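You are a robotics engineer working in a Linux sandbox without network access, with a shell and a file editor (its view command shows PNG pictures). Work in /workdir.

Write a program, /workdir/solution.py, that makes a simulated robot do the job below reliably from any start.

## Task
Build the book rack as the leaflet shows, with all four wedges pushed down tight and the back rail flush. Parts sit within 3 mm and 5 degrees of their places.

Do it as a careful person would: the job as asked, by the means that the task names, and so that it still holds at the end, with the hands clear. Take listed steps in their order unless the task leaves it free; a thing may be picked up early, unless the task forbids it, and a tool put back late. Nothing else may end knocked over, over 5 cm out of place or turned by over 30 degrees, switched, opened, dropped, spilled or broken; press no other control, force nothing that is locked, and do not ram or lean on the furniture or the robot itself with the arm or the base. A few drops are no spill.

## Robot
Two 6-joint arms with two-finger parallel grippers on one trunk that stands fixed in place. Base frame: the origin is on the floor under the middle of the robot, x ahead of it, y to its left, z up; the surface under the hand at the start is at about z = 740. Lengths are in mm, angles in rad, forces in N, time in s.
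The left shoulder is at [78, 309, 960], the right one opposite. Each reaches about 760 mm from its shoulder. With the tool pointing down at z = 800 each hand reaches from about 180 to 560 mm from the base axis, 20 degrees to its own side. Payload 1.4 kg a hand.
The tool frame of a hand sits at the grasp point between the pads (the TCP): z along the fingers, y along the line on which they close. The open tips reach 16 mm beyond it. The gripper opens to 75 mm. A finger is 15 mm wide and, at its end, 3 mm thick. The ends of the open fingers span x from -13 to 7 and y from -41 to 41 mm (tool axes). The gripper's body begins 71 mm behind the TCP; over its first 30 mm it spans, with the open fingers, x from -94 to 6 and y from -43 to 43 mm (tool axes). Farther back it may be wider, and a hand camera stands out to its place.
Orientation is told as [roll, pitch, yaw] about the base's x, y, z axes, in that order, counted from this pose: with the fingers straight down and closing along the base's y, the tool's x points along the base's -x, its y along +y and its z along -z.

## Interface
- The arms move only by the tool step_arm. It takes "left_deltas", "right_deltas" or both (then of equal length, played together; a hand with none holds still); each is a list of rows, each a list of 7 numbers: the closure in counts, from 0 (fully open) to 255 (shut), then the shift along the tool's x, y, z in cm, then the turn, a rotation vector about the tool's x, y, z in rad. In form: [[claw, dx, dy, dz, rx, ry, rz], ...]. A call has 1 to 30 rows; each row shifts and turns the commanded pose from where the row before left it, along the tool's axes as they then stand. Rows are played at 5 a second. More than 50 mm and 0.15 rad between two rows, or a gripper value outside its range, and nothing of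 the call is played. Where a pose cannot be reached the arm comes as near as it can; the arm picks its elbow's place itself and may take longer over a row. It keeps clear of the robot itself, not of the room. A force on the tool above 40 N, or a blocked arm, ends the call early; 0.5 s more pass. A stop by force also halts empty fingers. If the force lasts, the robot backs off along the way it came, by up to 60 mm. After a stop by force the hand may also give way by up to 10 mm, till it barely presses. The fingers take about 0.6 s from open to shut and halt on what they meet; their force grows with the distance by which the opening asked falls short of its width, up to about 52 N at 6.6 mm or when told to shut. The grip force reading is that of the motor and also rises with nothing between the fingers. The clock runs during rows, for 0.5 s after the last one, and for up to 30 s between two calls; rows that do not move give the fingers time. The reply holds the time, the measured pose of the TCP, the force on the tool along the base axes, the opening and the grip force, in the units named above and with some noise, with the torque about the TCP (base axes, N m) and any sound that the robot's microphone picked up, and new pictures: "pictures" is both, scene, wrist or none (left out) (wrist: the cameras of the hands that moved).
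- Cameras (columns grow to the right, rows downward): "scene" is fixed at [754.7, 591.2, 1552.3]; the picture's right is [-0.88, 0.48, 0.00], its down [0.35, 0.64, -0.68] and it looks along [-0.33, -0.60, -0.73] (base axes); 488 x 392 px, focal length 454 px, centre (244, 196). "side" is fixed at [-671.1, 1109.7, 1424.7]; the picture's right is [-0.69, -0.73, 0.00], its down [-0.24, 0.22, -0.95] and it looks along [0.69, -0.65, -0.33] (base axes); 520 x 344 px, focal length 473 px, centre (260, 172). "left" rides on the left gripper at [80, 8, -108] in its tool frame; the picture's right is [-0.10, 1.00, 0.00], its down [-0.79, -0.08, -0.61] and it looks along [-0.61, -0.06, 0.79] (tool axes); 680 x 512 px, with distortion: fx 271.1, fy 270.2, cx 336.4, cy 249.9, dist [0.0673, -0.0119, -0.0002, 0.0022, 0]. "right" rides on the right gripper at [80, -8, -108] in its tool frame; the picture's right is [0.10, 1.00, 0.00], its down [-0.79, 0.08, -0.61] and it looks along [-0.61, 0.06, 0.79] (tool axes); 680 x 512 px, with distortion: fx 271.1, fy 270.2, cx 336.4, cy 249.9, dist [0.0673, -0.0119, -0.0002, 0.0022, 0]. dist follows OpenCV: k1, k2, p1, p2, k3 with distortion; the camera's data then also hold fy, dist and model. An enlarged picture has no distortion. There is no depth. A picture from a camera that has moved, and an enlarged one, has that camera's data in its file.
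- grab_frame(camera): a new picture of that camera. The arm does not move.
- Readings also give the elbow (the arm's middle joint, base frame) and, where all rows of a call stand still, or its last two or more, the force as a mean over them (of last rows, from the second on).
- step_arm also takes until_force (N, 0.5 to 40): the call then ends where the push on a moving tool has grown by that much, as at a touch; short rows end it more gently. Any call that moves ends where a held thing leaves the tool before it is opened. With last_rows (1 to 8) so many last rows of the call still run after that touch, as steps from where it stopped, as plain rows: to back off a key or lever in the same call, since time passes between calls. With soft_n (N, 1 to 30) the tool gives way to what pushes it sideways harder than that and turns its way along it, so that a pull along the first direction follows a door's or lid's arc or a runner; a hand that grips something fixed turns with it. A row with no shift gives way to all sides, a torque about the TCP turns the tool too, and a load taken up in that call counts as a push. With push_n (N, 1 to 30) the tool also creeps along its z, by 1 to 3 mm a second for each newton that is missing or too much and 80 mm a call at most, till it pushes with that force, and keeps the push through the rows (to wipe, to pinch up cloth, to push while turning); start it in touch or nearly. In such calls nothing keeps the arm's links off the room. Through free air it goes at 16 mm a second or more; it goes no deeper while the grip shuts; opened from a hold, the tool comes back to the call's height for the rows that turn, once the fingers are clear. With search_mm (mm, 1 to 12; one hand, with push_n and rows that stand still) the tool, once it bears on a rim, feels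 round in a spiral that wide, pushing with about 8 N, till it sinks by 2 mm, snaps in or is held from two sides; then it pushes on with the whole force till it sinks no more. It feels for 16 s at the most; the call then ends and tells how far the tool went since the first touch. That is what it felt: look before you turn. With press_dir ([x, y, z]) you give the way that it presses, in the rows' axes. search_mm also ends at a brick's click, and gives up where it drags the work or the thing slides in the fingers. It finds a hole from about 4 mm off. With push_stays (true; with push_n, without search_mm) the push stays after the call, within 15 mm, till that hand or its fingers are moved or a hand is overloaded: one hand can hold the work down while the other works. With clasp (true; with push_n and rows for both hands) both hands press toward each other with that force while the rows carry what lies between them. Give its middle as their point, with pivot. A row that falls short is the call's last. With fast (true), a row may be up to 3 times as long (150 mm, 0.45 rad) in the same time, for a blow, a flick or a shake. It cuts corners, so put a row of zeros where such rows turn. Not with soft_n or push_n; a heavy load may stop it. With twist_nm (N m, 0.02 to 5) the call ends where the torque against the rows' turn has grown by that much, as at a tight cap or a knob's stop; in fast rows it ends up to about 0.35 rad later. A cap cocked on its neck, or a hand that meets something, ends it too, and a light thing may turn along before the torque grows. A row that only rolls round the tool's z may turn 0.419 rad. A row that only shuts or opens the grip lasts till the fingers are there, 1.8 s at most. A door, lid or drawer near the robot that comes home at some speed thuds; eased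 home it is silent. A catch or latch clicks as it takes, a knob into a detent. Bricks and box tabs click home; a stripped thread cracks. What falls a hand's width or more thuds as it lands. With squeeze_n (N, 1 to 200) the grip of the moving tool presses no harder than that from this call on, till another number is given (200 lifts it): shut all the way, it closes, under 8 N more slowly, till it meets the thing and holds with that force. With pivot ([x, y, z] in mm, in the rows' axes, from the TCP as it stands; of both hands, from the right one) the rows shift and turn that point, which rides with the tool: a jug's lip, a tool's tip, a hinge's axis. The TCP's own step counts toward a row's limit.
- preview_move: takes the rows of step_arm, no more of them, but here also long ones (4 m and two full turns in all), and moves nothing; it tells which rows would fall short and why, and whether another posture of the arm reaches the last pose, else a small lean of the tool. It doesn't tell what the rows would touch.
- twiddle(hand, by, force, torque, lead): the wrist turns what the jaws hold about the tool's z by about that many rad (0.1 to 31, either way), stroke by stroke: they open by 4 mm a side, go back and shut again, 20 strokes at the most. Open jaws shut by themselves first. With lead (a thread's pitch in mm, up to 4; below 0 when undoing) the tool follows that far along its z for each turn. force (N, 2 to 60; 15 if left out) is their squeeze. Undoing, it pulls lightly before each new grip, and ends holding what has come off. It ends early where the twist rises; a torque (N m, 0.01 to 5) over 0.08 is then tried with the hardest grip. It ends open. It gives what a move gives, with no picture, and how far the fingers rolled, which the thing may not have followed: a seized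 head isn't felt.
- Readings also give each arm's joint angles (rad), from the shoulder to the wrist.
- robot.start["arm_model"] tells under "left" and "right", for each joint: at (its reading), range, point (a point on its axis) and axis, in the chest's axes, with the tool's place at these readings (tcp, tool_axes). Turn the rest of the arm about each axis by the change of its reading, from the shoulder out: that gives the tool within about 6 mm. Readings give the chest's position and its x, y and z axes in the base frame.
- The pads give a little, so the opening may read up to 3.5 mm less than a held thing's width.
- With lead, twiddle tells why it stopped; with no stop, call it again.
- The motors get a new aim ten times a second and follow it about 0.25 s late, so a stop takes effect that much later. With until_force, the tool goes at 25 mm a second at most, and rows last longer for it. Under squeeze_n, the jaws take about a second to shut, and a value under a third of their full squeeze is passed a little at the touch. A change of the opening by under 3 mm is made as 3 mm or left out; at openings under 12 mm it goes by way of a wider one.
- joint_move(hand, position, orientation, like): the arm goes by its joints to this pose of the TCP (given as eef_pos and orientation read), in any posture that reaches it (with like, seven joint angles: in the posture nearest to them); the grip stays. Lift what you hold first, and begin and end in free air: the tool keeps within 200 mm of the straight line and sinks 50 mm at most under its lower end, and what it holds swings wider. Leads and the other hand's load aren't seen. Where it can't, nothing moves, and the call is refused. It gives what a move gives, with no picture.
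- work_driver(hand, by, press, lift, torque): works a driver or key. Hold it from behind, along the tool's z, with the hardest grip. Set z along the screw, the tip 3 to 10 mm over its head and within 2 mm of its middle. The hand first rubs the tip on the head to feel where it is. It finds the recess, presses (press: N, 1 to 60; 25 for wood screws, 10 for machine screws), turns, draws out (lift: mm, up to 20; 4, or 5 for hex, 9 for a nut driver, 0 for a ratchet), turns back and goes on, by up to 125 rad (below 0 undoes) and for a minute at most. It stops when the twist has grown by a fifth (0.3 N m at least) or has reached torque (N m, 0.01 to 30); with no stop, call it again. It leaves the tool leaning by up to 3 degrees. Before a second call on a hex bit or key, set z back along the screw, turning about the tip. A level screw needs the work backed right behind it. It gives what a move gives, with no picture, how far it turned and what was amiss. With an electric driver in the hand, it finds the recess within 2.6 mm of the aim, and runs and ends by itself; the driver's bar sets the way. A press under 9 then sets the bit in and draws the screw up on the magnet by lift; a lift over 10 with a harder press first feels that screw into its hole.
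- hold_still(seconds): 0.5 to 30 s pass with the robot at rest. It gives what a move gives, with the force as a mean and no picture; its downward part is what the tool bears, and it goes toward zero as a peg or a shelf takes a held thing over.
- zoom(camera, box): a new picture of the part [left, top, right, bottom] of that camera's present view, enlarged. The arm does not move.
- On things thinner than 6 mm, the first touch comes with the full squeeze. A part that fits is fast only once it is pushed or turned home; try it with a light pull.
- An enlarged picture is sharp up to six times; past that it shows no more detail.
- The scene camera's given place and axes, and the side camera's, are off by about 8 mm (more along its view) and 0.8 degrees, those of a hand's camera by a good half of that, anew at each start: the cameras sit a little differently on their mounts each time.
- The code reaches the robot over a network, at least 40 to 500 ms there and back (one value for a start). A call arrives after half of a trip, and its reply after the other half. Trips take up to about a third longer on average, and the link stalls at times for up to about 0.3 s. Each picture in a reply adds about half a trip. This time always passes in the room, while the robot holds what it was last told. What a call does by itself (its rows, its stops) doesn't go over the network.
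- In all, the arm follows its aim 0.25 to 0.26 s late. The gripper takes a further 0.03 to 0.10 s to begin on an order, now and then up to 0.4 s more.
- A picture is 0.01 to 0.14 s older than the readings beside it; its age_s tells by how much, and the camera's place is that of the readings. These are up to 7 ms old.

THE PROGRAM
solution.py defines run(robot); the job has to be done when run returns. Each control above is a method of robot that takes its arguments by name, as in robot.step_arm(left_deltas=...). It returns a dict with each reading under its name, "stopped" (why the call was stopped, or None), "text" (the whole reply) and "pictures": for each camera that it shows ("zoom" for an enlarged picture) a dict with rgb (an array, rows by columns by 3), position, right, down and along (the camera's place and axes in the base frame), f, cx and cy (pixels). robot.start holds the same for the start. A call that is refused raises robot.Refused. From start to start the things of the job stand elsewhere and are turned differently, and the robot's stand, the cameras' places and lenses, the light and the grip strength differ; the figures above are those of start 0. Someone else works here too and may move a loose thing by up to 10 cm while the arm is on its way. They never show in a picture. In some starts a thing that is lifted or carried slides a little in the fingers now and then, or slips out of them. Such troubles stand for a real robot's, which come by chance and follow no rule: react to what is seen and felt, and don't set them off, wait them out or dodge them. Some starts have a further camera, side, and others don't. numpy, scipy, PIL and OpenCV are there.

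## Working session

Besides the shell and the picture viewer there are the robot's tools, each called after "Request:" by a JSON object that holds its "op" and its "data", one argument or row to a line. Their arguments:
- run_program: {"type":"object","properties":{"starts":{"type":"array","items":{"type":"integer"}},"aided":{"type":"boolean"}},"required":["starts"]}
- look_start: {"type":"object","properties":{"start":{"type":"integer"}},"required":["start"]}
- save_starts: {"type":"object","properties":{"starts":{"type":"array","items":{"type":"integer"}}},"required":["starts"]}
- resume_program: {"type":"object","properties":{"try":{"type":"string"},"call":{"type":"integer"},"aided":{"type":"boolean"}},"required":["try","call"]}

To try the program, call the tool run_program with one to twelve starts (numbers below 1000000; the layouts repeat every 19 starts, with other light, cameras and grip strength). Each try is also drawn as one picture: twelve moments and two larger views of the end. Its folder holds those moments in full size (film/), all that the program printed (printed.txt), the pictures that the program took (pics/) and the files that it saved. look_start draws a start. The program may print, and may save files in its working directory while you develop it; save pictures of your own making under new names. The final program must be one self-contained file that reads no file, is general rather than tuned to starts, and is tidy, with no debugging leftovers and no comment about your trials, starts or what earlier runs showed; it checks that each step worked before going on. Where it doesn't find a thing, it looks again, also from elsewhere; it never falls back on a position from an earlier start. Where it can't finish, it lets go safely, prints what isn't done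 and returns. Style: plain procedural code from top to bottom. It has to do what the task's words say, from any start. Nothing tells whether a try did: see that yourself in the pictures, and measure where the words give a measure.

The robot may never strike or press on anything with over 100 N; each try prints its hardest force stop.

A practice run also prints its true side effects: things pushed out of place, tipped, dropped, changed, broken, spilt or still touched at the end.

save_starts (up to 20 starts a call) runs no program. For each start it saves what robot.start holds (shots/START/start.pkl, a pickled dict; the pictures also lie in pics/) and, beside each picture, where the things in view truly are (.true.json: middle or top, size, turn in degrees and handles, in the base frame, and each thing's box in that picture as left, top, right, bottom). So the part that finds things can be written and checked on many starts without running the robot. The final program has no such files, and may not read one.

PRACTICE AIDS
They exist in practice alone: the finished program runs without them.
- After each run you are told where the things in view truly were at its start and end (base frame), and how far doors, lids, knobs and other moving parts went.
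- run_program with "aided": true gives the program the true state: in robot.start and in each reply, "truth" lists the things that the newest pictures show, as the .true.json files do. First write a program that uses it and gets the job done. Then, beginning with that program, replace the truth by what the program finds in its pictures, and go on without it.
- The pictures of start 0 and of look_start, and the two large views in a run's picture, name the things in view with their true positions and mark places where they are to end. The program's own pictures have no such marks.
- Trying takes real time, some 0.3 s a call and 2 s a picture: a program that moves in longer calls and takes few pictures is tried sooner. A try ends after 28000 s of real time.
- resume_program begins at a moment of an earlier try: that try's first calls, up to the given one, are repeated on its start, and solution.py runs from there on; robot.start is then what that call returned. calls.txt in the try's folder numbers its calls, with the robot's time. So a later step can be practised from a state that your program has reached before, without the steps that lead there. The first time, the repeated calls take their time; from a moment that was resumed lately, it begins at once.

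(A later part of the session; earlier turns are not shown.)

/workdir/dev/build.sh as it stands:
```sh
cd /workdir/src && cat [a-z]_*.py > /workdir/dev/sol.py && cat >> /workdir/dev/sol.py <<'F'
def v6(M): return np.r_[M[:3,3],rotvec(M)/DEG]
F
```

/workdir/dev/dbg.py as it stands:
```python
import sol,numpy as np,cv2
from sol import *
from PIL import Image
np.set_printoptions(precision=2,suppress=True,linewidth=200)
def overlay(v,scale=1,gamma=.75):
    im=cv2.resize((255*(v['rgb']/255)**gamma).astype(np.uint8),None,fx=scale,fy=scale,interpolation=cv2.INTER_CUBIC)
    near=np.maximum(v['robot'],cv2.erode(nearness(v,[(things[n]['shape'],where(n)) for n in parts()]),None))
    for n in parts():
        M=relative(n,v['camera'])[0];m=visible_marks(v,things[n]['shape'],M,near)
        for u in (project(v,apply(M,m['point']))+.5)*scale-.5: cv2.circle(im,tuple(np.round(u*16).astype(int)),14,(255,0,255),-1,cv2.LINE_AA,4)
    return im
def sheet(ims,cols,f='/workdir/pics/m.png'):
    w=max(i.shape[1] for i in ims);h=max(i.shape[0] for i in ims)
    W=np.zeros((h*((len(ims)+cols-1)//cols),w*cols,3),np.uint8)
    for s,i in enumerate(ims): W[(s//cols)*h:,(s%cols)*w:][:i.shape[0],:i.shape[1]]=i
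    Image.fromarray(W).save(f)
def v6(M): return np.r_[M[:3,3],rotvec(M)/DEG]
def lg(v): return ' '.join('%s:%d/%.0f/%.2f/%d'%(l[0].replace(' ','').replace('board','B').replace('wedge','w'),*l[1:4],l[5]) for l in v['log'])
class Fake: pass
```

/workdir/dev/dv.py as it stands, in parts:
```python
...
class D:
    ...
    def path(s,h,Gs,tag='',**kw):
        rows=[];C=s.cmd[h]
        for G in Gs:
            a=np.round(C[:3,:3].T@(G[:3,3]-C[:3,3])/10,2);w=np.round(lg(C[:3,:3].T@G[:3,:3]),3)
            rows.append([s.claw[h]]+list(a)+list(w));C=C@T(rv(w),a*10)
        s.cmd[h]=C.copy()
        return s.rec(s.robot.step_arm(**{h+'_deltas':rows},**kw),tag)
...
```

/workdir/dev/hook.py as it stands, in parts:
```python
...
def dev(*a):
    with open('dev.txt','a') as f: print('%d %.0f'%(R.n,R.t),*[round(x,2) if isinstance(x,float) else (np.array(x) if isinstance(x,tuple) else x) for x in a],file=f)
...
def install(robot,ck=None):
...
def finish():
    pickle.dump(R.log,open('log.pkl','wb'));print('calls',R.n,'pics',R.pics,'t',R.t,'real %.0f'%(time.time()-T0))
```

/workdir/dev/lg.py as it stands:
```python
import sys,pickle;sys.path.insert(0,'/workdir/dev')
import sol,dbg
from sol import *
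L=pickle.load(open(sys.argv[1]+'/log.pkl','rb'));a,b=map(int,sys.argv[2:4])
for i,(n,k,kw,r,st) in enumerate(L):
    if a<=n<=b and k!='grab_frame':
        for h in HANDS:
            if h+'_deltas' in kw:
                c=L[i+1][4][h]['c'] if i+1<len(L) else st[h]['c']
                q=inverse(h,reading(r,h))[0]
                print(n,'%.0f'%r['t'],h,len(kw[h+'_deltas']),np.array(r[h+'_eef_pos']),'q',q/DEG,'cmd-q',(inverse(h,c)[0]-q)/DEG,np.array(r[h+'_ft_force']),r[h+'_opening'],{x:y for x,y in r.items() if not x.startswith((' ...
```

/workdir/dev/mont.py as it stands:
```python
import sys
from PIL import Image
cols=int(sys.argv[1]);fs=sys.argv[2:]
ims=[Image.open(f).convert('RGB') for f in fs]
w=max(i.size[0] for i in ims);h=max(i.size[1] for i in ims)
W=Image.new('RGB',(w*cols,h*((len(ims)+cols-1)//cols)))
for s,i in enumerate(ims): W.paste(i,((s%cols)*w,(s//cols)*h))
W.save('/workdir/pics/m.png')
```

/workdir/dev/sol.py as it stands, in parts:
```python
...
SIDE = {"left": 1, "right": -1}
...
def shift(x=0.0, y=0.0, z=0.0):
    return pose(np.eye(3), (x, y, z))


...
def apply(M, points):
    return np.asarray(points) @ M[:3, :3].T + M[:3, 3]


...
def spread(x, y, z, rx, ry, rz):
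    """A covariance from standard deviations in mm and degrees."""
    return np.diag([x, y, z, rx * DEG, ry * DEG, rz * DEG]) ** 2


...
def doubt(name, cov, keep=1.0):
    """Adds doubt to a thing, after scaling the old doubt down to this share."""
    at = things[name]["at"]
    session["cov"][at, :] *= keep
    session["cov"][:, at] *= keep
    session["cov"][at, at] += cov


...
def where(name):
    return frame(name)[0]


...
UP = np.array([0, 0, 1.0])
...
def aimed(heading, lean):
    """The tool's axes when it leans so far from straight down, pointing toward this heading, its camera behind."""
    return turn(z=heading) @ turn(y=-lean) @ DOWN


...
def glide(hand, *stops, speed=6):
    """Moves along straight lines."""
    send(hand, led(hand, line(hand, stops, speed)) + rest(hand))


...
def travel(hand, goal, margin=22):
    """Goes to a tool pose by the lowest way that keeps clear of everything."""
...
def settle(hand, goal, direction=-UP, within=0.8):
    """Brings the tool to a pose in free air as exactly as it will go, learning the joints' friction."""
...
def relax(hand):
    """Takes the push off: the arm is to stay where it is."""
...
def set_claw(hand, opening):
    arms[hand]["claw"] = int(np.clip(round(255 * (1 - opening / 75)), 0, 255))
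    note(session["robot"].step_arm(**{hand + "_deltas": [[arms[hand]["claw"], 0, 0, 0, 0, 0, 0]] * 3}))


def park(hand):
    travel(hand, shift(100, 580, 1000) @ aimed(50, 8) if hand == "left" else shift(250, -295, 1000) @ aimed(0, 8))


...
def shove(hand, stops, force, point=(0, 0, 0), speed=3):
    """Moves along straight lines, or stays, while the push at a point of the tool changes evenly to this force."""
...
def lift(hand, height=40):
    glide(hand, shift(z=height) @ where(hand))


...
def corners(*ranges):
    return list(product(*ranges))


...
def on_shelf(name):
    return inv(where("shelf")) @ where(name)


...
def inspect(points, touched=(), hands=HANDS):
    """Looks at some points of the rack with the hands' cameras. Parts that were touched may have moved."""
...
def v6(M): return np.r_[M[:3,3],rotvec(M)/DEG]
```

Request:
{"op": "run_program", "data": {
  "starts": [100,102,104,112,113,115,116,117,120]
}}

```text
start 100: the program ran to its end; ended at 955 s after 414 calls; force stops 0; side effects: none; picture: runs/028_start100/film.png
truly, at the start (base frame, mm): maple shelf middle [525.0, 115.0, 759.0], turned 72.0 degrees; walnut end board middle [565.0, 305.0, 806.0], turned -90.0 degrees; walnut end board middle [565.0, -265.0, 806.0], turned -90.0 degrees; cherry wedge middle [390.0, 310.0, 782.0], turned -90.0 degrees; cherry wedge middle [390.0, 260.0, 782.0], turned -90.0 degrees; cherry wedge middle [390.0, 210.0, 782.0], turned -90.0 degrees; cherry wedge middle [390.0, 160.0, 782.0], turned -90.0 degrees; cherry divider middle [565.0, -335.0, 793.0], turned -90.0 degrees; notched back rail middle [393.0, -200.0, 754.0], turned 57.0 degrees
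truly, at the end (base frame, mm): maple shelf middle [396.0, -78.0, 759.0], turned 89.0 degrees; walnut end board middle [399.0, 40.0, 800.0], turned -91.0 degrees; walnut end board middle [393.0, -195.0, 800.0], turned -91.0 degrees; cherry wedge middle [424.0, -211.0, 784.0], turned -91.0 degrees; cherry wedge middle [360.0, -209.0, 783.0], turned 89.0 degrees; cherry wedge middle [431.0, 54.0, 783.0], turned -91.0 degrees; cherry wedge middle [367.0, 55.0, 783.0], turned -91.0 degrees; cherry divider middle [396.0, -78.0, 814.0], turned -91.0 degrees; notched back rail middle [444.0, -79.0, 846.0], turned 89.0 degrees; cherry cap middle [420.0, 540.0, 749.0], turned -90.0 degrees; notched strip middle [420.0, 650.0, 748.0], turned -90.0 degrees; grooved post middle [420.0, 780.0, 826.0], turned 180.0 degrees; cherry cap middle [475.0, 540.0, 749.0], turned -90.0 degrees
The book rack is built.
calls 414 pics 103 t 954.6 real 1325

start 102: the program ran to its end; ended at 912 s after 441 calls; force stops 0; side effects: none; picture: runs/028_start102/film.png
truly, at the start (base frame, mm): maple shelf middle [532.0, 233.0, 759.0], turned 109.0 degrees; walnut end board middle [515.0, 455.0, 806.0], turned -90.0 degrees; walnut end board middle [515.0, -115.0, 806.0], turned -90.0 degrees; cherry wedge middle [340.0, 460.0, 782.0], turned -90.0 degrees; cherry wedge middle [340.0, 410.0, 782.0], turned -90.0 degrees; cherry wedge middle [340.0, 360.0, 782.0], turned -90.0 degrees; cherry wedge middle [340.0, 310.0, 782.0], turned -90.0 degrees; cherry divider middle [515.0, -185.0, 793.0], turned -90.0 degrees; notched back rail middle [339.0, -31.0, 754.0], turned 110.0 degrees
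truly, at the end (base frame, mm): maple shelf middle [354.0, 65.0, 759.0], turned 91.0 degrees; walnut end board middle [353.0, 182.0, 800.0], turned -89.0 degrees; walnut end board middle [355.0, -53.0, 800.0], turned -89.0 degrees; cherry wedge middle [387.0, -67.0, 783.0], turned -90.0 degrees; cherry wedge middle [323.0, -68.0, 783.0], turned 91.0 degrees; cherry wedge middle [384.0, 198.0, 784.0], turned 91.0 degrees; cherry wedge middle [320.0, 197.0, 783.0], turned -90.0 degrees; cherry divider middle [354.0, 65.0, 814.0], turned -89.0 degrees; notched back rail middle [402.0, 66.0, 846.0], turned 91.0 degrees; cherry cap middle [370.0, 690.0, 749.0], turned -90.0 degrees; cherry cap middle [425.0, 690.0, 749.0], turned -90.0 degrees; notched strip middle [370.0, 800.0, 748.0], turned -90.0 degrees
The book rack is built.
calls 441 pics 120 t 912.5 real 1427

start 104: the program ran to its end; ended at 1261 s after 478 calls; force stops 0; side effects: none; picture: runs/028_start104/film.png
truly, at the start (base frame, mm): maple shelf middle [565.0, 182.0, 759.0], turned 134.0 degrees; walnut end board middle [565.0, 355.0, 806.0], turned -90.0 degrees; walnut end board middle [565.0, -215.0, 806.0], turned -90.0 degrees; cherry wedge middle [390.0, 360.0, 782.0], turned -90.0 degrees; cherry wedge middle [390.0, 310.0, 782.0], turned -90.0 degrees; cherry wedge middle [390.0, 260.0, 782.0], turned -90.0 degrees; cherry wedge middle [390.0, 210.0, 782.0], turned -90.0 degrees; cherry divider middle [565.0, -285.0, 793.0], turned -90.0 degrees; notched back rail middle [404.0, -173.0, 754.0], turned 78.0 degrees
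truly, at the end (base frame, mm): maple shelf middle [402.0, -51.0, 759.0], turned 91.0 degrees; walnut end board middle [399.0, 66.0, 800.0], turned -89.0 degrees; walnut end board middle [405.0, -169.0, 800.0], turned -89.0 degrees; cherry wedge middle [437.0, -183.0, 784.0], turned -89.0 degrees; cherry wedge middle [373.0, -184.0, 783.0], turned -89.0 degrees; cherry wedge middle [431.0, 82.0, 783.0], turned -89.0 degrees; cherry wedge middle [367.0, 80.0, 783.0], turned -89.0 degrees; cherry divider middle [402.0, -51.0, 814.0], turned -89.0 degrees; notched back rail middle [450.0, -50.0, 846.0], turned 91.0 degrees; cherry cap middle [420.0, 590.0, 749.0], turned -90.0 degrees; notched strip middle [420.0, 700.0, 748.0], turned -90.0 degrees; grooved post middle [420.0, 830.0, 826.0], turned -180.0 degrees
Trouble: the shelf is not where it was
Trouble: the left board is not up to the shoulder
The book rack is built.
calls 478 pics 120 t 1260.7 real 1597

start 112: the program ran to its end; ended at 940 s after 433 calls; force stops 0; side effects: none; picture: runs/028_start112/film.png
truly, at the start (base frame, mm): maple shelf middle [569.0, 79.0, 759.0], turned 134.0 degrees; walnut end board middle [565.0, 305.0, 806.0], turned -90.0 degrees; walnut end board middle [565.0, -265.0, 806.0], turned -90.0 degrees; cherry wedge middle [390.0, 310.0, 782.0], turned -90.0 degrees; cherry wedge middle [390.0, 260.0, 782.0], turned -90.0 degrees; cherry wedge middle [390.0, 210.0, 782.0], turned -90.0 degrees; cherry wedge middle [390.0, 160.0, 782.0], turned -90.0 degrees; cherry divider middle [565.0, -335.0, 793.0], turned -90.0 degrees; notched back rail middle [355.0, -89.0, 754.0], turned -97.0 degrees
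truly, at the end (base frame, mm): maple shelf middle [392.0, -79.0, 759.0], turned 90.0 degrees; walnut end board middle [394.0, 38.0, 800.0], turned -90.0 degrees; walnut end board middle [392.0, -197.0, 800.0], turned -90.0 degrees; cherry wedge middle [423.0, -212.0, 784.0], turned -90.0 degrees; cherry wedge middle [359.0, -212.0, 784.0], turned 90.0 degrees; cherry wedge middle [425.0, 53.0, 783.0], turned -90.0 degrees; cherry wedge middle [361.0, 53.0, 783.0], turned -90.0 degrees; cherry divider middle [393.0, -80.0, 814.0], turned -90.0 degrees; notched back rail middle [441.0, -80.0, 846.0], turned -91.0 degrees; cherry cap middle [420.0, 540.0, 749.0], turned -90.0 degrees; notched strip middle [420.0, 650.0, 748.0], turned -90.0 degrees; grooved post middle [420.0, 780.0, 826.0], turned -180.0 degrees; cherry cap middle [475.0, 540.0, 749.0], turned -90.0 degrees; notched strip middle [475.0, 650.0, 748.0], turned -90.0 degrees
The book rack is built.
calls 433 pics 109 t 939.8 real 1333

start 113: the program ran to its end; ended at 1147 s after 441 calls; force stops 0; side effects: none; picture: runs/028_start113/film.png
truly, at the start (base frame, mm): maple shelf middle [548.0, 151.0, 759.0], turned -73.0 degrees; walnut end board middle [515.0, 405.0, 806.0], turned -90.0 degrees; walnut end board middle [515.0, -165.0, 806.0], turned -90.0 degrees; cherry wedge middle [340.0, 410.0, 782.0], turned -90.0 degrees; cherry wedge middle [340.0, 360.0, 782.0], turned -90.0 degrees; cherry wedge middle [340.0, 310.0, 782.0], turned -90.0 degrees; cherry wedge middle [340.0, 260.0, 782.0], turned -90.0 degrees; cherry divider middle [515.0, -235.0, 793.0], turned -90.0 degrees; notched back rail middle [345.0, -11.0, 754.0], turned 114.0 degrees
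truly, at the end (base frame, mm): maple shelf middle [351.0, 16.0, 759.0], turned -90.0 degrees; walnut end board middle [352.0, 134.0, 800.0], turned -90.0 degrees; walnut end board middle [352.0, -101.0, 800.0], turned -90.0 degrees; cherry wedge middle [383.0, -116.0, 784.0], turned 90.0 degrees; cherry wedge middle [319.0, -116.0, 784.0], turned 90.0 degrees; cherry wedge middle [383.0, 149.0, 783.0], turned -90.0 degrees; cherry wedge middle [319.0, 149.0, 783.0], turned -90.0 degrees; cherry divider middle [352.0, 16.0, 814.0], turned -90.0 degrees; notched back rail middle [400.0, 16.0, 846.0], turned 90.0 degrees; cherry cap middle [370.0, 640.0, 749.0], turned -90.0 degrees; notched strip middle [370.0, 750.0, 748.0], turned -90.0 degrees; cherry cap middle [425.0, 640.0, 749.0], turned -90.0 degrees; grooved post middle [370.0, 880.0, 826.0], turned 180.0 degrees; notched strip middle [425.0, 750.0, 748.0], turned -90.0 degrees; cherry cap middle [480.0, 640.0, 749.0], turned -90.0 degrees
Trouble: the rail is not where it was
The book rack is built.
calls 441 pics 115 t 1146.9 real 1578

start 115: the program ran to its end; ended at 1742 s after 802 calls; force stops 0; side effects: rack rail is still touched; picture: runs/028_start115/film.png
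truly, at the start (base frame, mm): maple shelf middle [554.0, 58.0, 759.0], turned 85.0 degrees; walnut end board middle [565.0, 355.0, 806.0], turned -90.0 degrees; walnut end board middle [565.0, -215.0, 806.0], turned -90.0 degrees; cherry wedge middle [390.0, 360.0, 782.0], turned -90.0 degrees; cherry wedge middle [390.0, 310.0, 782.0], turned -90.0 degrees; cherry wedge middle [390.0, 260.0, 782.0], turned -90.0 degrees; cherry wedge middle [390.0, 210.0, 782.0], turned -90.0 degrees; cherry divider middle [565.0, -285.0, 793.0], turned -90.0 degrees; notched back rail middle [398.0, -60.0, 754.0], turned 91.0 degrees
truly, at the end (base frame, mm): maple shelf middle [415.0, -13.0, 760.0], turned 96.0 degrees; walnut end board middle [402.0, 104.0, 800.0], turned -84.0 degrees; walnut end board middle [428.0, -129.0, 800.0], turned -84.0 degrees; cherry wedge middle [461.0, -141.0, 784.0], turned 96.0 degrees; cherry wedge middle [397.0, -148.0, 784.0], turned 96.0 degrees; cherry wedge middle [432.0, 122.0, 784.0], turned -84.0 degrees; cherry wedge middle [369.0, 115.0, 784.0], turned -84.0 degrees; cherry divider middle [414.0, -13.0, 815.0], turned -84.0 degrees; notched back rail middle [281.0, -318.0, 934.0], turned 0.0 degrees; cherry cap middle [420.0, 590.0, 749.0], turned -90.0 degrees; cherry cap middle [475.0, 590.0, 749.0], turned -90.0 degrees
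Trouble: the rail does not go in
Trouble: the rail does not go in
Trouble: the rail does not go in
Trouble: the rail does not go in
Trouble: the right hand has no clear way
Trouble: the right hand has no clear way
Trouble: the right hand has no clear way
Trouble: the right hand has no clear way
Not done: fit the back rail
calls 802 pics 202 t 1741.5 real 2924

start 116: the program ran to its end; ended at 1129 s after 481 calls; force stops 0; side effects: none; picture: runs/028_start116/film.png
truly, at the start (base frame, mm): maple shelf middle [560.0, 56.0, 759.0], turned -81.0 degrees; walnut end board middle [565.0, 305.0, 806.0], turned -90.0 degrees; walnut end board middle [565.0, -265.0, 806.0], turned -90.0 degrees; cherry wedge middle [390.0, 310.0, 782.0], turned -90.0 degrees; cherry wedge middle [390.0, 260.0, 782.0], turned -90.0 degrees; cherry wedge middle [390.0, 210.0, 782.0], turned -90.0 degrees; cherry wedge middle [390.0, 160.0, 782.0], turned -90.0 degrees; cherry divider middle [565.0, -335.0, 793.0], turned -90.0 degrees; notched back rail middle [412.0, -241.0, 754.0], turned -104.0 degrees
truly, at the end (base frame, mm): maple shelf middle [404.0, -57.0, 759.0], turned -90.0 degrees; walnut end board middle [405.0, 61.0, 800.0], turned -90.0 degrees; walnut end board middle [403.0, -174.0, 800.0], turned -90.0 degrees; cherry wedge middle [435.0, -189.0, 784.0], turned -90.0 degrees; cherry wedge middle [371.0, -189.0, 784.0], turned 90.0 degrees; cherry wedge middle [437.0, 75.0, 784.0], turned -90.0 degrees; cherry wedge middle [373.0, 76.0, 783.0], turned -90.0 degrees; cherry divider middle [404.0, -57.0, 814.0], turned -90.0 degrees; notched back rail middle [452.0, -57.0, 846.0], turned -91.0 degrees; cherry cap middle [420.0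, 540.0, 749.0], turned -90.0 degrees; notched strip middle [420.0, 650.0, 748.0], turned -90.0 degrees; grooved post middle [420.0, 780.0, 826.0], turned -180.0 degrees; cherry cap middle [475.0, 540.0, 749.0], turned -90.0 degrees; notched strip middle [475.0, 650.0, 748.0], turned -90.0 degrees
Trouble: the shelf is not where it was
The book rack is built.
calls 481 pics 123 t 1129.3 real 1554

start 117: the program ran to its end; ended at 994 s after 455 calls; force stops 0; side effects: none; picture: runs/028_start117/film.png
truly, at the start (base frame, mm): maple shelf middle [521.0, 83.0, 759.0], turned 96.0 degrees; walnut end board middle [565.0, 405.0, 806.0], turned -90.0 degrees; walnut end board middle [565.0, -165.0, 806.0], turned -90.0 degrees; cherry wedge middle [390.0, 410.0, 782.0], turned -90.0 degrees; cherry wedge middle [390.0, 360.0, 782.0], turned -90.0 degrees; cherry wedge middle [390.0, 310.0, 782.0], turned -90.0 degrees; cherry wedge middle [390.0, 260.0, 782.0], turned -90.0 degrees; cherry divider middle [565.0, -235.0, 793.0], turned -90.0 degrees; notched back rail middle [378.0, -50.0, 754.0], turned 73.0 degrees
truly, at the end (base frame, mm): maple shelf middle [409.0, 5.0, 759.0], turned 90.0 degrees; walnut end board middle [409.0, 122.0, 800.0], turned -90.0 degrees; walnut end board middle [409.0, -113.0, 800.0], turned -90.0 degrees; cherry wedge middle [441.0, -128.0, 784.0], turned -90.0 degrees; cherry wedge middle [377.0, -128.0, 784.0], turned 90.0 degrees; cherry wedge middle [440.0, 137.0, 784.0], turned 90.0 degrees; cherry wedge middle [376.0, 137.0, 783.0], turned -90.0 degrees; cherry divider middle [409.0, 4.0, 814.0], turned -90.0 degrees; notched back rail middle [457.0, 5.0, 846.0], turned 90.0 degrees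; cherry cap middle [420.0, 640.0, 749.0], turned -90.0 degrees; notched strip middle [420.0, 750.0, 748.0], turned -90.0 degrees; cherry cap middle [475.0, 640.0, 749.0], turned -90.0 degrees
The book rack is built.
calls 455 pics 119 t 994.0 real 1479

start 120: the program ran to its end; ended at 1047 s after 437 calls; force stops 0; side effects: none; picture: runs/028_start120/film.png
truly, at the start (base frame, mm): maple shelf middle [558.0, 60.0, 759.0], turned 62.0 degrees; walnut end board middle [565.0, 305.0, 806.0], turned -90.0 degrees; walnut end board middle [565.0, -265.0, 806.0], turned -90.0 degrees; cherry wedge middle [390.0, 310.0, 782.0], turned -90.0 degrees; cherry wedge middle [390.0, 260.0, 782.0], turned -90.0 degrees; cherry wedge middle [390.0, 210.0, 782.0], turned -90.0 degrees; cherry wedge middle [390.0, 160.0, 782.0], turned -90.0 degrees; cherry divider middle [565.0, -335.0, 793.0], turned -90.0 degrees; notched back rail middle [394.0, -255.0, 754.0], turned -60.0 degrees
truly, at the end (base frame, mm): maple shelf middle [399.0, -68.0, 759.0], turned 89.0 degrees; walnut end board middle [403.0, 49.0, 800.0], turned -91.0 degrees; walnut end board middle [397.0, -186.0, 800.0], turned -91.0 degrees; cherry wedge middle [428.0, -201.0, 784.0], turned 89.0 degrees; cherry wedge middle [364.0, -200.0, 784.0], turned 89.0 degrees; cherry wedge middle [434.0, 63.0, 783.0], turned -91.0 degrees; cherry wedge middle [371.0, 65.0, 783.0], turned -91.0 degrees; cherry divider middle [400.0, -68.0, 814.0], turned -91.0 degrees; notched back rail middle [448.0, -69.0, 846.0], turned 89.0 degrees; cherry cap middle [420.0, 540.0, 749.0], turned -90.0 degrees; notched strip middle [420.0, 650.0, 748.0], turned -90.0 degrees; grooved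 post middle [420.0, 780.0, 826.0], turned 180.0 degrees; cherry cap middle [475.0, 540.0, 749.0], turned -90.0 degrees; notched strip middle [475.0, 650.0, 748.0], turned -90.0 degrees
The book rack is built.
calls 437 pics 109 t 1046.8 real 1538
```

```bash
cd /workdir; sort -k5 -n /tmp/mem.txt | tail -1; awk '{print $9}' /tmp/mem.txt | sort -n | tail -1; for s in 100 102 104 112 113 115 116 117 120; do echo "== $s"; awk '/CHECKPOINT fit the left front/{f=1} f' runs/028_start$s/dev.txt | grep ' in \| divider \[\| rail \[' | cut -c1-170 | head -14; done
```

```text
13:15:25 Mem: 3984 304 3643 13 259 3679 0.05 0.06 0.09 2/125 5067
1.58
== 100
362 828 in [  0.88   0.19 -10.32   0.89  -0.18   0.27]
370 841 divider [ 0.89 -0.09 28.44  0.13 -0.3   0.34] [ -0.35 118.53   0.24   1.47  -0.08   0.05] [   0.6  -119.25    0.36   -2.06   -0.15   -0.36]
402 924 in [ -0.48   0.76 -12.58   0.27  -1.95   0.26]
411 938 rail [48.72  0.48 92.72  0.14 -1.27  0.15] 1.18
== 102
381 780 in [  0.29   0.39 -10.07  -0.71  -0.23   0.17]
389 791 divider [ 0.45 -0.1  28.56 -0.22 -0.44 -0.06] [ -0.42 118.98   0.36   1.69  -0.18   0.08] [   0.68 -119.35    0.36   -1.91   -0.16   -0.02]
419 866 in [-0.67  1.29 -5.6   3.12  0.47  0.  ]
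430 887 in [ -1.17   0.82 -12.17   0.38  -0.04   0.34]
439 899 rail [48.59  0.01 92.52  0.22 -0.97  0.24] 1.16
== 104
429 1127 in [ 0.37  0.32 -9.77  0.2   0.28  0.25]
437 1142 divider [ 0.4   0.49 28.29  0.03 -0.35  0.33] [ -0.02 118.29   0.07   1.17  -0.18   0.1 ] [   0.29 -119.26    0.19   -2.12   -0.24   -0.08]
466 1226 in [ -1.21   1.27 -12.33   0.23  -1.66   0.43]
475 1243 rail [48.46  0.6  92.85  0.16 -1.73  0.25] 1.41
== 112
370 802 in [  0.73   0.87 -10.04   1.45  -0.21   0.51]
378 813 divider [ 0.91 -0.06 28.34  0.24 -0.46  0.11] [  0.71 118.93   0.25   1.78  -0.21  -0.13] [   0.67 -119.41    0.25   -1.92   -0.17   -0.35]
408 885 in [-10.89  -1.16   8.78  -3.49   0.91  -0.93]
421 912 in [ -0.45   0.67 -12.65   0.31  -1.2    0.1 ]
430 925 rail [48.95  0.32 92.7   0.2  -1.6  -0.13] 1.35
== 113
379 986 in [ 0.74 -0.42 -9.93 -0.54 -0.24  0.01]
387 1000 divider [ 0.79 -0.21 28.46 -0.27 -0.49  0.2 ] [  0.34 118.82   0.34   1.42  -0.21  -0.12] [   0.7  -119.27    0.34   -1.92   -0.22   -0.17]
418 1086 in [-11.21  -2.23   8.84  -3.29  -0.06  -0.65]
430 1115 in [ -0.55   0.76 -12.25   0.41  -0.89   0.31]
439 1132 rail [49.07 -0.07 92.41  0.16 -0.71  0.13] 0.88
== 115
357 738 in [  0.43  -0.82 -10.2   -0.29  -0.05   0.27]
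365 749 divider [ 0.71 -0.31 28.57 -0.1  -0.17  0.41] [ -0.29 118.84   0.41   1.7   -0.11   0.06] [   0.51 -119.18    0.32   -2.     -0.09   -0.23]
396 824 in [ 1.47  0.07  0.71  0.1  -0.4  -0.54]
409 851 in [ 1.87 -0.03  1.19  0.75 -0.2  -0.83]
422 878 in [-0.08 -0.39 -5.54 -3.03 -1.19  0.31]
435 906 in [-0.05 -0.95 -5.66 -3.12 -0.43  0.27]
449 936 in [ 1.73  0.62  1.04  0.33 -0.21 -0.63]
462 963 in [ 0.36  1.31 -0.14 -0.16 -0.39  0.11]
494 1046 in [ 0.25  0.73 -5.31 -3.25 -0.87  0.17]
508 1078 in [ 0.37  0.64 -5.74 -3.17 -0.45  0.02]
522 1107 in [ 0.76  0.44 -5.99 -3.43 -0.11 -0.19]
536 1139 in [ 0.86  0.2  -5.86 -3.82 -0.66 -0.56]
550 1169 in [ 1.21 -0.35 -3.49 -2.76 -1.9  -0.87]
562 1194 in [ 1.59 -1.19  2.89  0.86 -0.54 -0.72]
== 116
407 952 in [  0.76  -0.13 -10.19   0.99  -0.18   0.65]
415 965 divider [ 0.83 -0.13 28.49  0.08 -0.34  0.61] [ -0.08 119.43   0.32   1.92  -0.17   0.06] [   0.63 -119.14    0.48   -2.08   -0.16   -0.43]
444 1041 in [-0.3  -0.82 -5.44 -3.49 -0.63 -0.02]
456 1067 in [-1.75 -0.75  3.69 -6.15 -0.13 -0.62]
469 1099 in [ -0.56   0.18 -12.69   0.24  -1.01   0.26]
478 1113 rail [48.64  0.35 92.8   0.14 -1.11  0.21] 1.26
== 117
382 823 in [  0.75  -0.62 -10.15  -0.86  -0.37   0.39]
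390 835 divider [ 0.57 -0.25 28.47 -0.11 -0.25  0.38] [  0.02 118.72   0.27   1.65  -0.19   0.15] [   0.65 -119.3     0.35   -2.17   -0.22   -0.34]
419 910 in [-2.78 -0.02  3.65 -6.4  -1.16 -1.15]
430 934 in [-0.22  5.23  1.59 -0.31 -0.37  0.11]
443 963 in [ -0.64   0.68 -12.38  -0.05   0.04  -0.02]
453 980 rail [48.82  0.81 92.7   0.11 -1.28  0.11] 1.1
== 120
377 899 in [  0.59  -0.15 -10.39   0.05  -0.51   0.53]
385 913 divider [ 0.84  0.05 28.6   0.23 -0.45  0.6 ] [  0.5  118.7    0.43   1.62  -0.21   0.06] [   0.33 -118.91    0.37   -1.53   -0.03   -0.26]
414 991 in [-6.33 -1.1   8.93 -3.44  0.62 -0.57]
425 1015 in [ -0.75   0.99 -12.11   0.23  -0.    -0.  ]
434 1030 rail [49.09  0.6  92.98  0.1  -0.97  0.14] 1.33
```

```bash
cd /workdir; grep CHECK runs/028_start115/dev.txt | cut -c1-70; sh dev/build.sh; cat > solution.py <<'F'
import sys
sys.path.insert(0,'/workdir/dev')
import sol,hook
from sol import *
from hook import dev
def run(robot):
    R=hook.install(robot,'/workdir/runs/028_start115/ck/0368.pkl')
    def lean(h,tag,cams=None):
        n=h+' board';s=SIDE[h]
        doubt(n,spread(0.1,1,0.1,1,0.1,0.3))
        inspect(corners((-70,70),(s*60,s*160),(0,125)),['shelf',n],cams or [h])
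        M=on_shelf(n);dev('LEAN',tag,h,v6(M),'top',apply(M,(49,0,113))[1],'z39',apply(M,(0,0,39))[1])
    try:
        for h in ('right','left'):
            s=SIDE[h];n=h+' board'
            grip=shift(10,0,103)@aimed(0,15)
            set_claw(h,39);travel(h,shift(z=62)@where(n)@grip);lean(h,'first')
            settle(h,shift(z=30)@where(n)@grip);lean(h,'near')
            out=where('shelf')[:3,:3]@(0,s,0)
            for f in (1.5,3):
                glide(h,where(n)@grip,speed=4);set_claw(h,0);relax(h)
                shove(h,[],f*out-4*UP);lean(h,'pulled %s'%f)
                relax(h);set_claw(h,39);glide(h,shift(z=30)@where(n)@grip);lean(h,'released')
                R.hold_still(seconds=15);lean(h,'15 s')
                R.hold_still(seconds=30);lean(h,'45 s')
            lift(h);park(h)
    except Trouble as e: print(e)
    finally: hook.finish()
F
```

```text
19 52 CHECKPOINT find the kit real 59
40 97 CHECKPOINT clear the rail away real 120
62 145 CHECKPOINT set the shelf in place real 178
106 226 CHECKPOINT fit the left end board real 307
141 293 CHECKPOINT fit the right end board real 403
198 414 CHECKPOINT fit the right back wedge real 566
258 542 CHECKPOINT fit the right front wedge real 744
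294 612 CHECKPOINT fit the left back wedge real 846
329 678 CHECKPOINT fit the left front wedge real 943
367 761 CHECKPOINT fit the divider real 1073
465 972 CHECKPOINT trouble real 1560
565 1202 CHECKPOINT trouble real 2006
669 1444 CHECKPOINT trouble real 2470
771 1688 CHECKPOINT trouble real 2863
778 1712 CHECKPOINT trouble real 2889
786 1722 CHECKPOINT trouble real 2900
794 1732 CHECKPOINT trouble real 2913
802 1742 CHECKPOINT trouble real 2924
```

Request:
{"op": "resume_program", "data": {
  "try": "028_start115",
  "call": 368
}}

```text
start 115: the program crashed; ended at 763 s after 0 calls; force stops 0; side effects: none; picture: runs/029_start115/film.png
truly, at the start (base frame, mm): maple shelf middle [554.0, 58.0, 759.0], turned 85.0 degrees; walnut end board middle [565.0, 355.0, 806.0], turned -90.0 degrees; walnut end board middle [565.0, -215.0, 806.0], turned -90.0 degrees; cherry wedge middle [390.0, 360.0, 782.0], turned -90.0 degrees; cherry wedge middle [390.0, 310.0, 782.0], turned -90.0 degrees; cherry wedge middle [390.0, 260.0, 782.0], turned -90.0 degrees; cherry wedge middle [390.0, 210.0, 782.0], turned -90.0 degrees; cherry divider middle [565.0, -285.0, 793.0], turned -90.0 degrees; notched back rail middle [398.0, -60.0, 754.0], turned 91.0 degrees
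truly, at the end (base frame, mm): maple shelf middle [399.0, -22.0, 759.0], turned 90.0 degrees; walnut end board middle [398.0, 95.0, 800.0], turned -90.0 degrees; walnut end board middle [399.0, -139.0, 800.0], turned -90.0 degrees; cherry wedge middle [430.0, -154.0, 783.0], turned 90.0 degrees; cherry wedge middle [366.0, -154.0, 783.0], turned 90.0 degrees; cherry wedge middle [430.0, 110.0, 783.0], turned -90.0 degrees; cherry wedge middle [366.0, 110.0, 783.0], turned -90.0 degrees; cherry divider middle [399.0, -22.0, 814.0], turned -90.0 degrees; notched back rail middle [471.0, -379.0, 754.0], turned 0.0 degrees; cherry cap middle [420.0, 590.0, 749.0], turned -90.0 degrees; cherry cap middle [475.0, 590.0, 749.0], turned -90.0 degrees
Traceback (most recent call last):
  File "solution.py", line 7, in run
    R=hook.install(robot,'/workdir/runs/028_start115/ck/0368.pkl')
  File "/workdir/dev/hook.py", line 47, in install
    restore(pickle.load(open(ck,'rb')));session['robot']=R
                        ~~~~^^^^^^^^^
FileNotFoundError: [Errno 2] No such file or directory: '/workdir/runs/028_start115/ck/0368.pkl'
```

```bash
cd /workdir; sed -i 's/0368.pkl/0367.pkl/' solution.py; sed -n 367,369p runs/028_start115/calls.txt; python3 dev/lg.py runs/028_start115 367 368 | cut -c1-160
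```

```text
367 761.4 s step_arm
368 762.9 s step_arm
369 767.0 s step_arm
367 761 right 19 [ 268.8 -314.3  999.5] q [ -2.59 -10.79 109.07  74.27  90.97  -2.68] cmd-q [ 0.42  0.39 -0.08  0.23  0.54  0.24] [-1.5  1.1 -0.6] 29.2 {}
368 763 right 3 [ 268.9 -314.4  999.4] q [ -2.57 -10.77 109.08  74.24  91.03  -2.66] cmd-q [ 0.41  0.37 -0.09  0.25  0.48  0.22] [-1.6  1.1 -1.5] 36.2 {}
```

Request:
{"op": "resume_program", "data": {
  "try": "028_start115",
  "call": 368
}}

```text
start 115: the program ran to its end; ended at 1049 s after 70 calls; force stops 0; side effects: none; picture: runs/030_start115/film.png
truly, at the start (base frame, mm): maple shelf middle [554.0, 58.0, 759.0], turned 85.0 degrees; walnut end board middle [565.0, 355.0, 806.0], turned -90.0 degrees; walnut end board middle [565.0, -215.0, 806.0], turned -90.0 degrees; cherry wedge middle [390.0, 360.0, 782.0], turned -90.0 degrees; cherry wedge middle [390.0, 310.0, 782.0], turned -90.0 degrees; cherry wedge middle [390.0, 260.0, 782.0], turned -90.0 degrees; cherry wedge middle [390.0, 210.0, 782.0], turned -90.0 degrees; cherry divider middle [565.0, -285.0, 793.0], turned -90.0 degrees; notched back rail middle [398.0, -60.0, 754.0], turned 91.0 degrees
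truly, at the end (base frame, mm): maple shelf middle [399.0, -22.0, 759.0], turned 90.0 degrees; walnut end board middle [398.0, 95.0, 800.0], turned -90.0 degrees; walnut end board middle [399.0, -139.0, 800.0], turned -90.0 degrees; cherry wedge middle [430.0, -154.0, 784.0], turned 90.0 degrees; cherry wedge middle [366.0, -154.0, 783.0], turned 90.0 degrees; cherry wedge middle [430.0, 110.0, 783.0], turned -90.0 degrees; cherry wedge middle [366.0, 110.0, 783.0], turned -90.0 degrees; cherry divider middle [399.0, -22.0, 814.0], turned -90.0 degrees; notched back rail middle [471.0, -379.0, 754.0], turned 0.0 degrees; cherry cap middle [420.0, 590.0, 749.0], turned -90.0 degrees; notched strip middle [420.0, 700.0, 748.0], turned -90.0 degrees; cherry cap middle [475.0, 590.0, 749.0], turned -90.0 degrees; grooved post middle [420.0, 830.0, 826.0], turned -180.0 degrees
calls 437 pics 20 t 1048.6 real 290
```

```bash
cd /workdir; grep LEAN runs/030_start115/dev.txt | cut -c1-170; ls runs/030_start115/ov | grep jpg | tr '\n' ' '
```

```text
370 768 LEAN first right [   0.1  -119.26    0.23   -1.97   -0.16   -0.09] top -115.46 z39 -117.92
374 777 LEAN near right [   0.29 -119.37    0.12   -2.1    -0.06   -0.2 ] top -115.4 z39 -117.94
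379 784 LEAN pulled 1.5 right [   0.53 -118.48    0.06   -1.27    0.03   -0.11] top -116.08 z39 -117.62
383 790 LEAN released right [   0.56 -118.75   -0.07   -1.43    0.09   -0.18] top -116.08 z39 -117.77
385 806 LEAN 15 s right [   0.6  -118.79   -0.16   -1.45    0.09   -0.22] top -116.11 z39 -117.8
387 837 LEAN 45 s right [   0.62 -118.8    -0.24   -1.47    0.11   -0.2 ] top -116.07 z39 -117.8
392 844 LEAN pulled 3 right [   0.77 -118.2    -0.17   -0.77    0.1    -0.08] top -116.75 z39 -117.68
396 850 LEAN released right [   0.76 -118.34   -0.27   -0.86    0.13   -0.16] top -116.79 z39 -117.76
398 866 LEAN 15 s right [   0.75 -118.45   -0.34   -0.93    0.13   -0.18] top -116.78 z39 -117.82
400 897 LEAN 45 s right [   0.79 -118.43   -0.38   -0.92    0.12   -0.18] top -116.77 z39 -117.8
405 911 LEAN first left [ -0.79 118.76   0.29   1.65  -0.16   0.01] top 115.5 z39 117.63
409 920 LEAN near left [ -0.66 118.78   0.19   1.75  -0.1    0.1 ] top 115.41 z39 117.59
414 928 LEAN pulled 1.5 left [  0.07 118.68  -0.01   1.66  -0.06   0.21] top 115.59 z39 117.55
418 932 LEAN released left [  0.09 118.6   -0.18   1.65  -0.     0.2 ] top 115.52 z39 117.48
420 948 LEAN 15 s left [  0.2  118.56  -0.34   1.63   0.05   0.17] top 115.48 z39 117.45
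422 979 LEAN 45 s left [  0.32 118.65  -0.47   1.69   0.09   0.18] top 115.48 z39 117.5
427 987 LEAN pulled 3 left [  0.18 118.67  -0.25   1.74   0.14   0.2 ] top 115.42 z39 117.49
431 992 LEAN released left [  0.19 118.73  -0.36   1.77   0.16   0.15] top 115.37 z39 117.52
433 1008 LEAN 15 s left [  0.28 118.73  -0.45   1.78   0.16   0.17] top 115.37 z39 117.52
435 1039 LEAN 45 s left [  0.38 118.78  -0.53   1.8    0.14   0.2 ] top 115.4 z39 117.55
0370.jpg 0374.jpg 0379.jpg 0383.jpg 0385.jpg 0387.jpg 0392.jpg 0396.jpg 0398.jpg 0400.jpg 0405.jpg 0409.jpg 0414.jpg 0418.jpg 0420.jpg 0422.jpg 0427.jpg 0431.jpg 0433.jpg 0435.jpg 
```

```bash
cd /workdir; for s in 104 113 116; do echo "== $s"; grep -v ' settle ' runs/028_start$s/dev.txt | grep -B7 -A9 TROUBLE | cut -c1-210; done; tail -12 runs/028_start115/dev.txt | cut -c1-200
```

```text
== 104
32 90 see right camera rightB:131/5/0.81/16 rail:156/1/1.00/0 stands:105/0/0.98/5 divider:59/0/1.00/2
38 103 see right camera rightB:137/4/0.72/3 rail:186/16/1.00/1 stands:98/0/1.00/2 divider:49/0/0.94/1
39 109 CHECKPOINT clear the rail away real 125
39 109 shelf off 262.5 44.21
39 109 grip shelf 0.44 left 0
42 117 see left camera shelf:222/4/0.90/1 stands:214/0/1.00/4 leftB:78/0/0.82/3 rail:60/1/0.95/10 w3:35/1/0.96/5 w2:29/0/0.98/0 w1:27/0/0.97/1
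46 129 see left camera shelf:204/3/0.01/0 shelf:204/9/0.08/30 shelf:204/36/0.07/33 stands:266/5/0.99/1 leftB:66/0/0.81/1 rail:68/0/0.94/3 w3:41/1/0.96/0 w1:31/0/0.97/0 w2:38/0/0.94/0
46 129 TROUBLE the shelf is not where it was
46 129 CHECKPOINT trouble real 149
54 153 see left camera shelf:317/4/0.03/1 shelf:317/7/0.04/1 shelf:317/24/0.09/21 leftB:143/5/0.93/2 stands:113/1/0.94/10 rightB:104/0/0.88/4
57 168 see left camera shelf:199/4/0.04/11 shelf:199/7/0.00/0 shelf:199/25/0.19/27 stands:93/4/0.93/1 leftB:71/0/0.96/0 rail:63/0/0.94/4 rightB:51/0/0.87/0 w1:21/0/0.94/0
59 176 see scene camera 
59 176 see scene camera 
61 184 see left camera stands:148/3/0.92/0 leftB:99/0/0.94/2 rightB:86/0/0.90/3 divider:38/0/0.92/1 rail:22/0/0.98/1 w1:21/0/0.96/1
61 184 see left camera shelf:170/4/0.94/2
63 193 shelf off 190.73 46.98
63 193 grip shelf 0.0 left 0
--
116 321 home [  0.17 128.64   0.31   1.15  -0.06  -0.63]
122 331 see left camera shelf:292/14/0.94/11 leftB:169/0/0.84/1 leftB:169/8/0.91/2 stands:203/2/1.00/5 w1:36/0/0.74/0 rightB:36/0/0.87/1
123 331 see right camera shelf:237/4/0.86/1 leftB:182/0/0.87/3 stands:38/0/0.90/2 w1:30/0/0.93/0 w2:28/0/0.96/0 w3:27/0/0.93/0 w4:13/0/0.78/1
123 331 home [  0.29 126.76   0.26  -0.14   0.03  -0.81]
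127 340 see left camera shelf:392/16/0.90/2 leftB:170/7/0.94/1 stands:127/2/0.94/5 rightB:52/0/0.92/1
128 340 see right camera shelf:236/5/0.87/1 leftB:207/1/0.86/5 stands:44/0/0.97/3 w1:37/0/0.93/1 w2:31/0/0.95/0 w3:29/0/0.99/1 w4:16/0/0.78/1
128 340 left [  0.47 128.     0.05   0.35  -0.02  -0.05]
128 340 TROUBLE the left board is not up to the shoulder
128 340 CHECKPOINT trouble real 399
136 365 see right camera shelf:299/3/0.89/6 stands:142/0/0.90/8 leftB:72/0/0.80/5 rightB:59/0/0.77/4 divider:79/0/0.87/3 w1:19/0/0.72/0 w2:19/0/0.57/0 w3:18/0/0.58/1 w4:15/0/0.56/1
139 378 see left camera shelf:182/2/0.90/0 leftB:98/0/0.84/11 leftB:98/1/0.95/15 MOVED:0/0/0.00/0 stands:104/1/0.95/4 rightB:21/0/0.82/0 rail:68/0/0.94/0 divider:12/0/0.94/0 w1:30/0/0.99/1
140 386 grip left board 0.0 left 0
144 398 see left camera shelf:273/6/0.80/1 shelf:273/11/0.80/1 stands:215/0/0.99/2 leftB:97/1/0.95/4 rightB:120/0/0.82/3 w1:51/0/0.99/0 divider:30/0/0.99/0 w2:16/0/0.98/0
146 403 see left camera shelf:317/5/0.92/1 stands:195/0/0.99/1 leftB:121/0/0.82/1 leftB:121/3/0.85/0 rightB:114/0/0.87/3 w1:56/0/0.96/0
147 407 grasp error [ 0.5   1.61 -1.39 -0.    0.15  0.13]
148 409 closed 14.6 [ 0.39  1.21 -1.45  0.01  0.15  0.03]
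154 416 see left camera shelf:287/14/0.95/2 leftB:137/4/0.94/7 stands:200/2/1.00/3 w1:27/0/0.99/0 rightB:29/0/0.96/0
== 113
13 36 see left camera shelf:284/4/0.94/1 rail:160/1/0.53/0 rail:160/4/0.74/10 MOVED:0/0/0.00/0 rail:160/15/0.77/3 rightB:29/0/0.73/2 stands:27/0/0.82/0
16 49 see right camera shelf:255/31/0.94/3 stands:95/1/0.96/4 leftB:31/0/0.86/0 rail:45/1/0.05/0 rail:45/8/0.07/0 rail:45/30/0.15/22 w1:17/0/1.00/0 w2:11/0/1.00/1
18 56 see right camera shelf:111/3/0.87/3 stands:138/1/0.99/2 rightB:70/1/0.87/9 rail:123/1/0.46/3 rail:123/4/0.51/1 rail:123/17/0.51/0 divider:76/1/0.93/6 leftB:22/0/0.76/0 w1:14/0/1.00/1
20 63 see right camera shelf:348/5/0.90/4 rail:138/1/0.48/3 rail:138/6/0.48/0 rail:138/24/0.48/0 stands:67/0/0.94/0 leftB:65/0/0.67/2 w1:22/0/0.93/1 w2:22/0/0.75/1 w3:16/0/0.61/2
21 70 CHECKPOINT find the kit real 78
21 70 grip rail 0.0 right 0
24 79 see right camera rail:226/6/0.50/0 rail:226/10/0.50/0 rail:226/32/0.46/0 shelf:108/3/1.00/7 stands:86/0/0.98/6 leftB:70/0/0.72/1 w1:15/0/0.81/0
24 79 TROUBLE the rail is not where it was
24 79 CHECKPOINT trouble real 89
31 102 see left camera shelf:323/3/0.89/0 stands:131/0/1.00/2 rightB:120/0/0.95/3 divider:45/0/0.99/0 leftB:55/0/0.88/1 rail:73/1/0.73/2 rail:73/9/0.69/0 rail:73/37/0.77/0
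34 116 see left camera shelf:257/4/0.98/2 rightB:33/0/0.72/2 rail:79/1/0.60/2 rail:79/6/0.60/1 rail:79/23/0.59/0 stands:38/0/1.00/0 divider:17/0/0.89/0 w1:22/0/1.00/0
37 129 see right camera shelf:186/3/0.96/0 rail:153/0/0.50/3 rail:153/4/0.50/0 rail:153/18/0.50/0 stands:39/0/0.94/2 leftB:33/0/0.75/1 w1:19/0/0.92/0
40 140 see right camera shelf:238/4/0.93/2 rail:133/0/0.61/1 rail:133/5/0.61/0 rail:133/21/0.61/0 leftB:50/0/0.79/4 stands:47/0/0.85/1
42 147 see scene camera 
42 147 see scene camera 
45 157 see left camera shelf:179/3/0.94/1 stands:177/0/0.96/3 rightB:54/0/0.89/1 leftB:36/0/0.97/1 divider:24/0/0.81/1 w3:28/0/0.98/0 w2:24/0/0.94/0 w1:23/0/0.98/0
45 157 see left camera rail:73/3/0.94/0
== 116
33 89 see right camera rightB:133/5/0.79/6 rail:160/1/0.75/1 rail:160/7/1.00/1 MOVED:0/0/0.00/0 stands:107/0/1.00/2 divider:58/0/0.99/1
39 100 see right camera rightB:136/4/0.78/2 rail:185/14/1.00/0 stands:104/0/0.99/2 divider:48/0/0.97/0 shelf:12/0/0.90/4
40 106 CHECKPOINT clear the rail away real 124
40 106 shelf off 205.58 9.1
40 106 grip shelf 0.15 left 0
44 116 see left camera shelf:231/4/0.96/1 stands:183/0/0.90/2 w2:54/1/0.67/0 w1:45/0/0.84/1 w3:31/1/0.96/1
48 126 see left camera shelf:214/4/0.00/0 shelf:214/10/0.00/1 shelf:214/36/0.26/20 stands:230/4/1.00/0 w2:61/1/0.73/2 w1:57/0/0.83/1
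48 126 TROUBLE the shelf is not where it was
48 126 CHECKPOINT trouble real 149
58 152 see left camera shelf:326/3/0.10/24 shelf:326/6/0.13/23 shelf:326/22/0.08/16 stands:114/4/0.95/2 rightB:95/0/0.92/6 rail:51/0/0.99/1 leftB:47/0/0.74/0 divider:28/0/0.95/1
62 168 see left camera shelf:257/4/0.02/0 shelf:257/7/0.15/18 shelf:257/24/0.34/28 rail:53/2/0.93/1 rightB:19/0/0.83/0 stands:28/0/0.81/1
65 181 see right camera shelf:358/4/0.12/47 shelf:358/6/0.07/14 shelf:358/22/0.16/36 stands:133/4/0.94/2 leftB:72/0/0.96/0 w1:24/0/0.95/0 w2:16/0/1.00/0 w3:13/0/1.00/0 w4:11/0/1.00/1
68 192 see right camera shelf:328/4/0.02/2 shelf:328/7/0.13/26 shelf:328/25/0.19/14 stands:89/2/0.96/4 leftB:38/0/0.80/2 w1:23/0/0.96/1 w2:18/0/0.88/0 w3:16/0/0.92/1 w4:15/0/0.98/0
70 198 see scene camera stands:112/0/0.92/3 leftB:92/0/0.98/0 rightB:50/0/0.97/1 w1:20/0/1.00/0 w2:20/0/0.93/0 w3:15/0/0.96/0
70 198 see scene camera shelf:266/4/0.95/1
72 202 shelf off 196.07 8.46
72 202 grip shelf 0.15 left 0
768 1680 see left camera shelf:167/5/0.86/2 rail:211/3/0.85/6 divider:160/0/0.97/2 rightB:74/0/0.96/5 leftB:124/1/0.24/0 w2:30/0/0.47/0
768 1680 in [ 1.43 -1.8  -0.33  0.79  0.12 -0.39]
771 1688 TROUBLE the rail does not go in
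771 1688 CHECKPOINT trouble real 2863
778 1712 TROUBLE the right hand has no clear way
778 1712 CHECKPOINT trouble real 2889
786 1722 TROUBLE the right hand has no clear way
786 1722 CHECKPOINT trouble real 2900
794 1732 TROUBLE the right hand has no clear way
794 1732 CHECKPOINT trouble real 2913
802 1742 TROUBLE the right hand has no clear way
802 1742 CHECKPOINT trouble real 2924
```

```bash
cd /workdir; head -14 runs/028_start113/dev.txt | cut -c1-250; head -8 runs/028_start104/dev.txt | cut -c1-200; A=runs/028_start104/ov; B=runs/028_start113/ov; python3 dev/mont.py 3 $A/0042.jpg $A/0046.jpg $A/0059.jpg $B/0013.jpg $B/0045.jpg $B/0042.jpg
```

```text
3 11 see scene camera 
3 11 see scene camera shelf:83/2/0.25/3 shelf:97/2/0.28/9 shelf:82/2/0.24/1 shelf:88/2/0.26/4
5 20 see left camera 
5 20 see left camera shelf:192/3/0.91/1
6 20 see scene camera shelf:126/11/0.77/1 shelf:126/11/0.77/1
6 20 see scene camera stands:279/3/0.96/0
7 20 see scene camera shelf:124/0/0.87/0 stands:128/0/0.98/1 leftB:73/1/0.95/1 w1:18/0/0.96/0 w2:18/0/0.92/0 w3:18/1/0.94/0 w4:18/1/0.96/0
7 20 see scene camera rail:46/2/0.63/0
9 27 see left camera shelf:260/3/0.91/1 leftB:133/1/0.90/3 stands:117/0/0.97/4 rightB:90/1/0.90/6 divider:39/1/0.98/2 rail:52/1/0.89/3
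11 32 see left camera shelf:212/3/0.94/3 stands:214/1/0.99/4 leftB:40/0/0.83/3 rightB:51/0/0.97/3 w1:39/0/0.95/1 w2:39/0/0.96/1 w4:35/1/0.97/2 w3:36/1/0.90/1
13 36 see left camera shelf:284/4/0.94/1 rail:160/1/0.53/0 rail:160/4/0.74/10 MOVED:0/0/0.00/0 rail:160/15/0.77/3 rightB:29/0/0.73/2 stands:27/0/0.82/0
16 49 see right camera shelf:255/31/0.94/3 stands:95/1/0.96/4 leftB:31/0/0.86/0 rail:45/1/0.05/0 rail:45/8/0.07/0 rail:45/30/0.15/22 w1:17/0/1.00/0 w2:11/0/1.00/1
18 56 see right camera shelf:111/3/0.87/3 stands:138/1/0.99/2 rightB:70/1/0.87/9 rail:123/1/0.46/3 rail:123/4/0.51/1 rail:123/17/0.51/0 divider:76/1/0.93/6 leftB:22/0/0.76/0 w1:14/0/1.00/1
20 63 see right camera shelf:348/5/0.90/4 rail:138/1/0.48/3 rail:138/6/0.48/0 rail:138/24/0.48/0 stands:67/0/0.94/0 leftB:65/0/0.67/2 w1:22/0/0.93/1 w2:22/0/0.75/1 w3:16/0/0.61/2
3 10 see scene camera 
3 10 see scene camera 
5 19 see left camera 
5 19 see left camera shelf:210/3/0.85/0
6 19 see scene camera shelf:125/12/0.93/2
6 19 see scene camera stands:307/3/0.94/0
7 19 see scene camera shelf:127/0/0.97/0 stands:128/0/0.99/1 leftB:71/1/0.93/1 rightB:17/0/0.84/0 divider:20/0/0.94/0 w2:18/1/0.92/0 w3:18/1/0.96/0 w4:18/1/0.92/0 w1:18/0/0.94/0
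7 19 see scene camera rail:61/2/0.99/0
```

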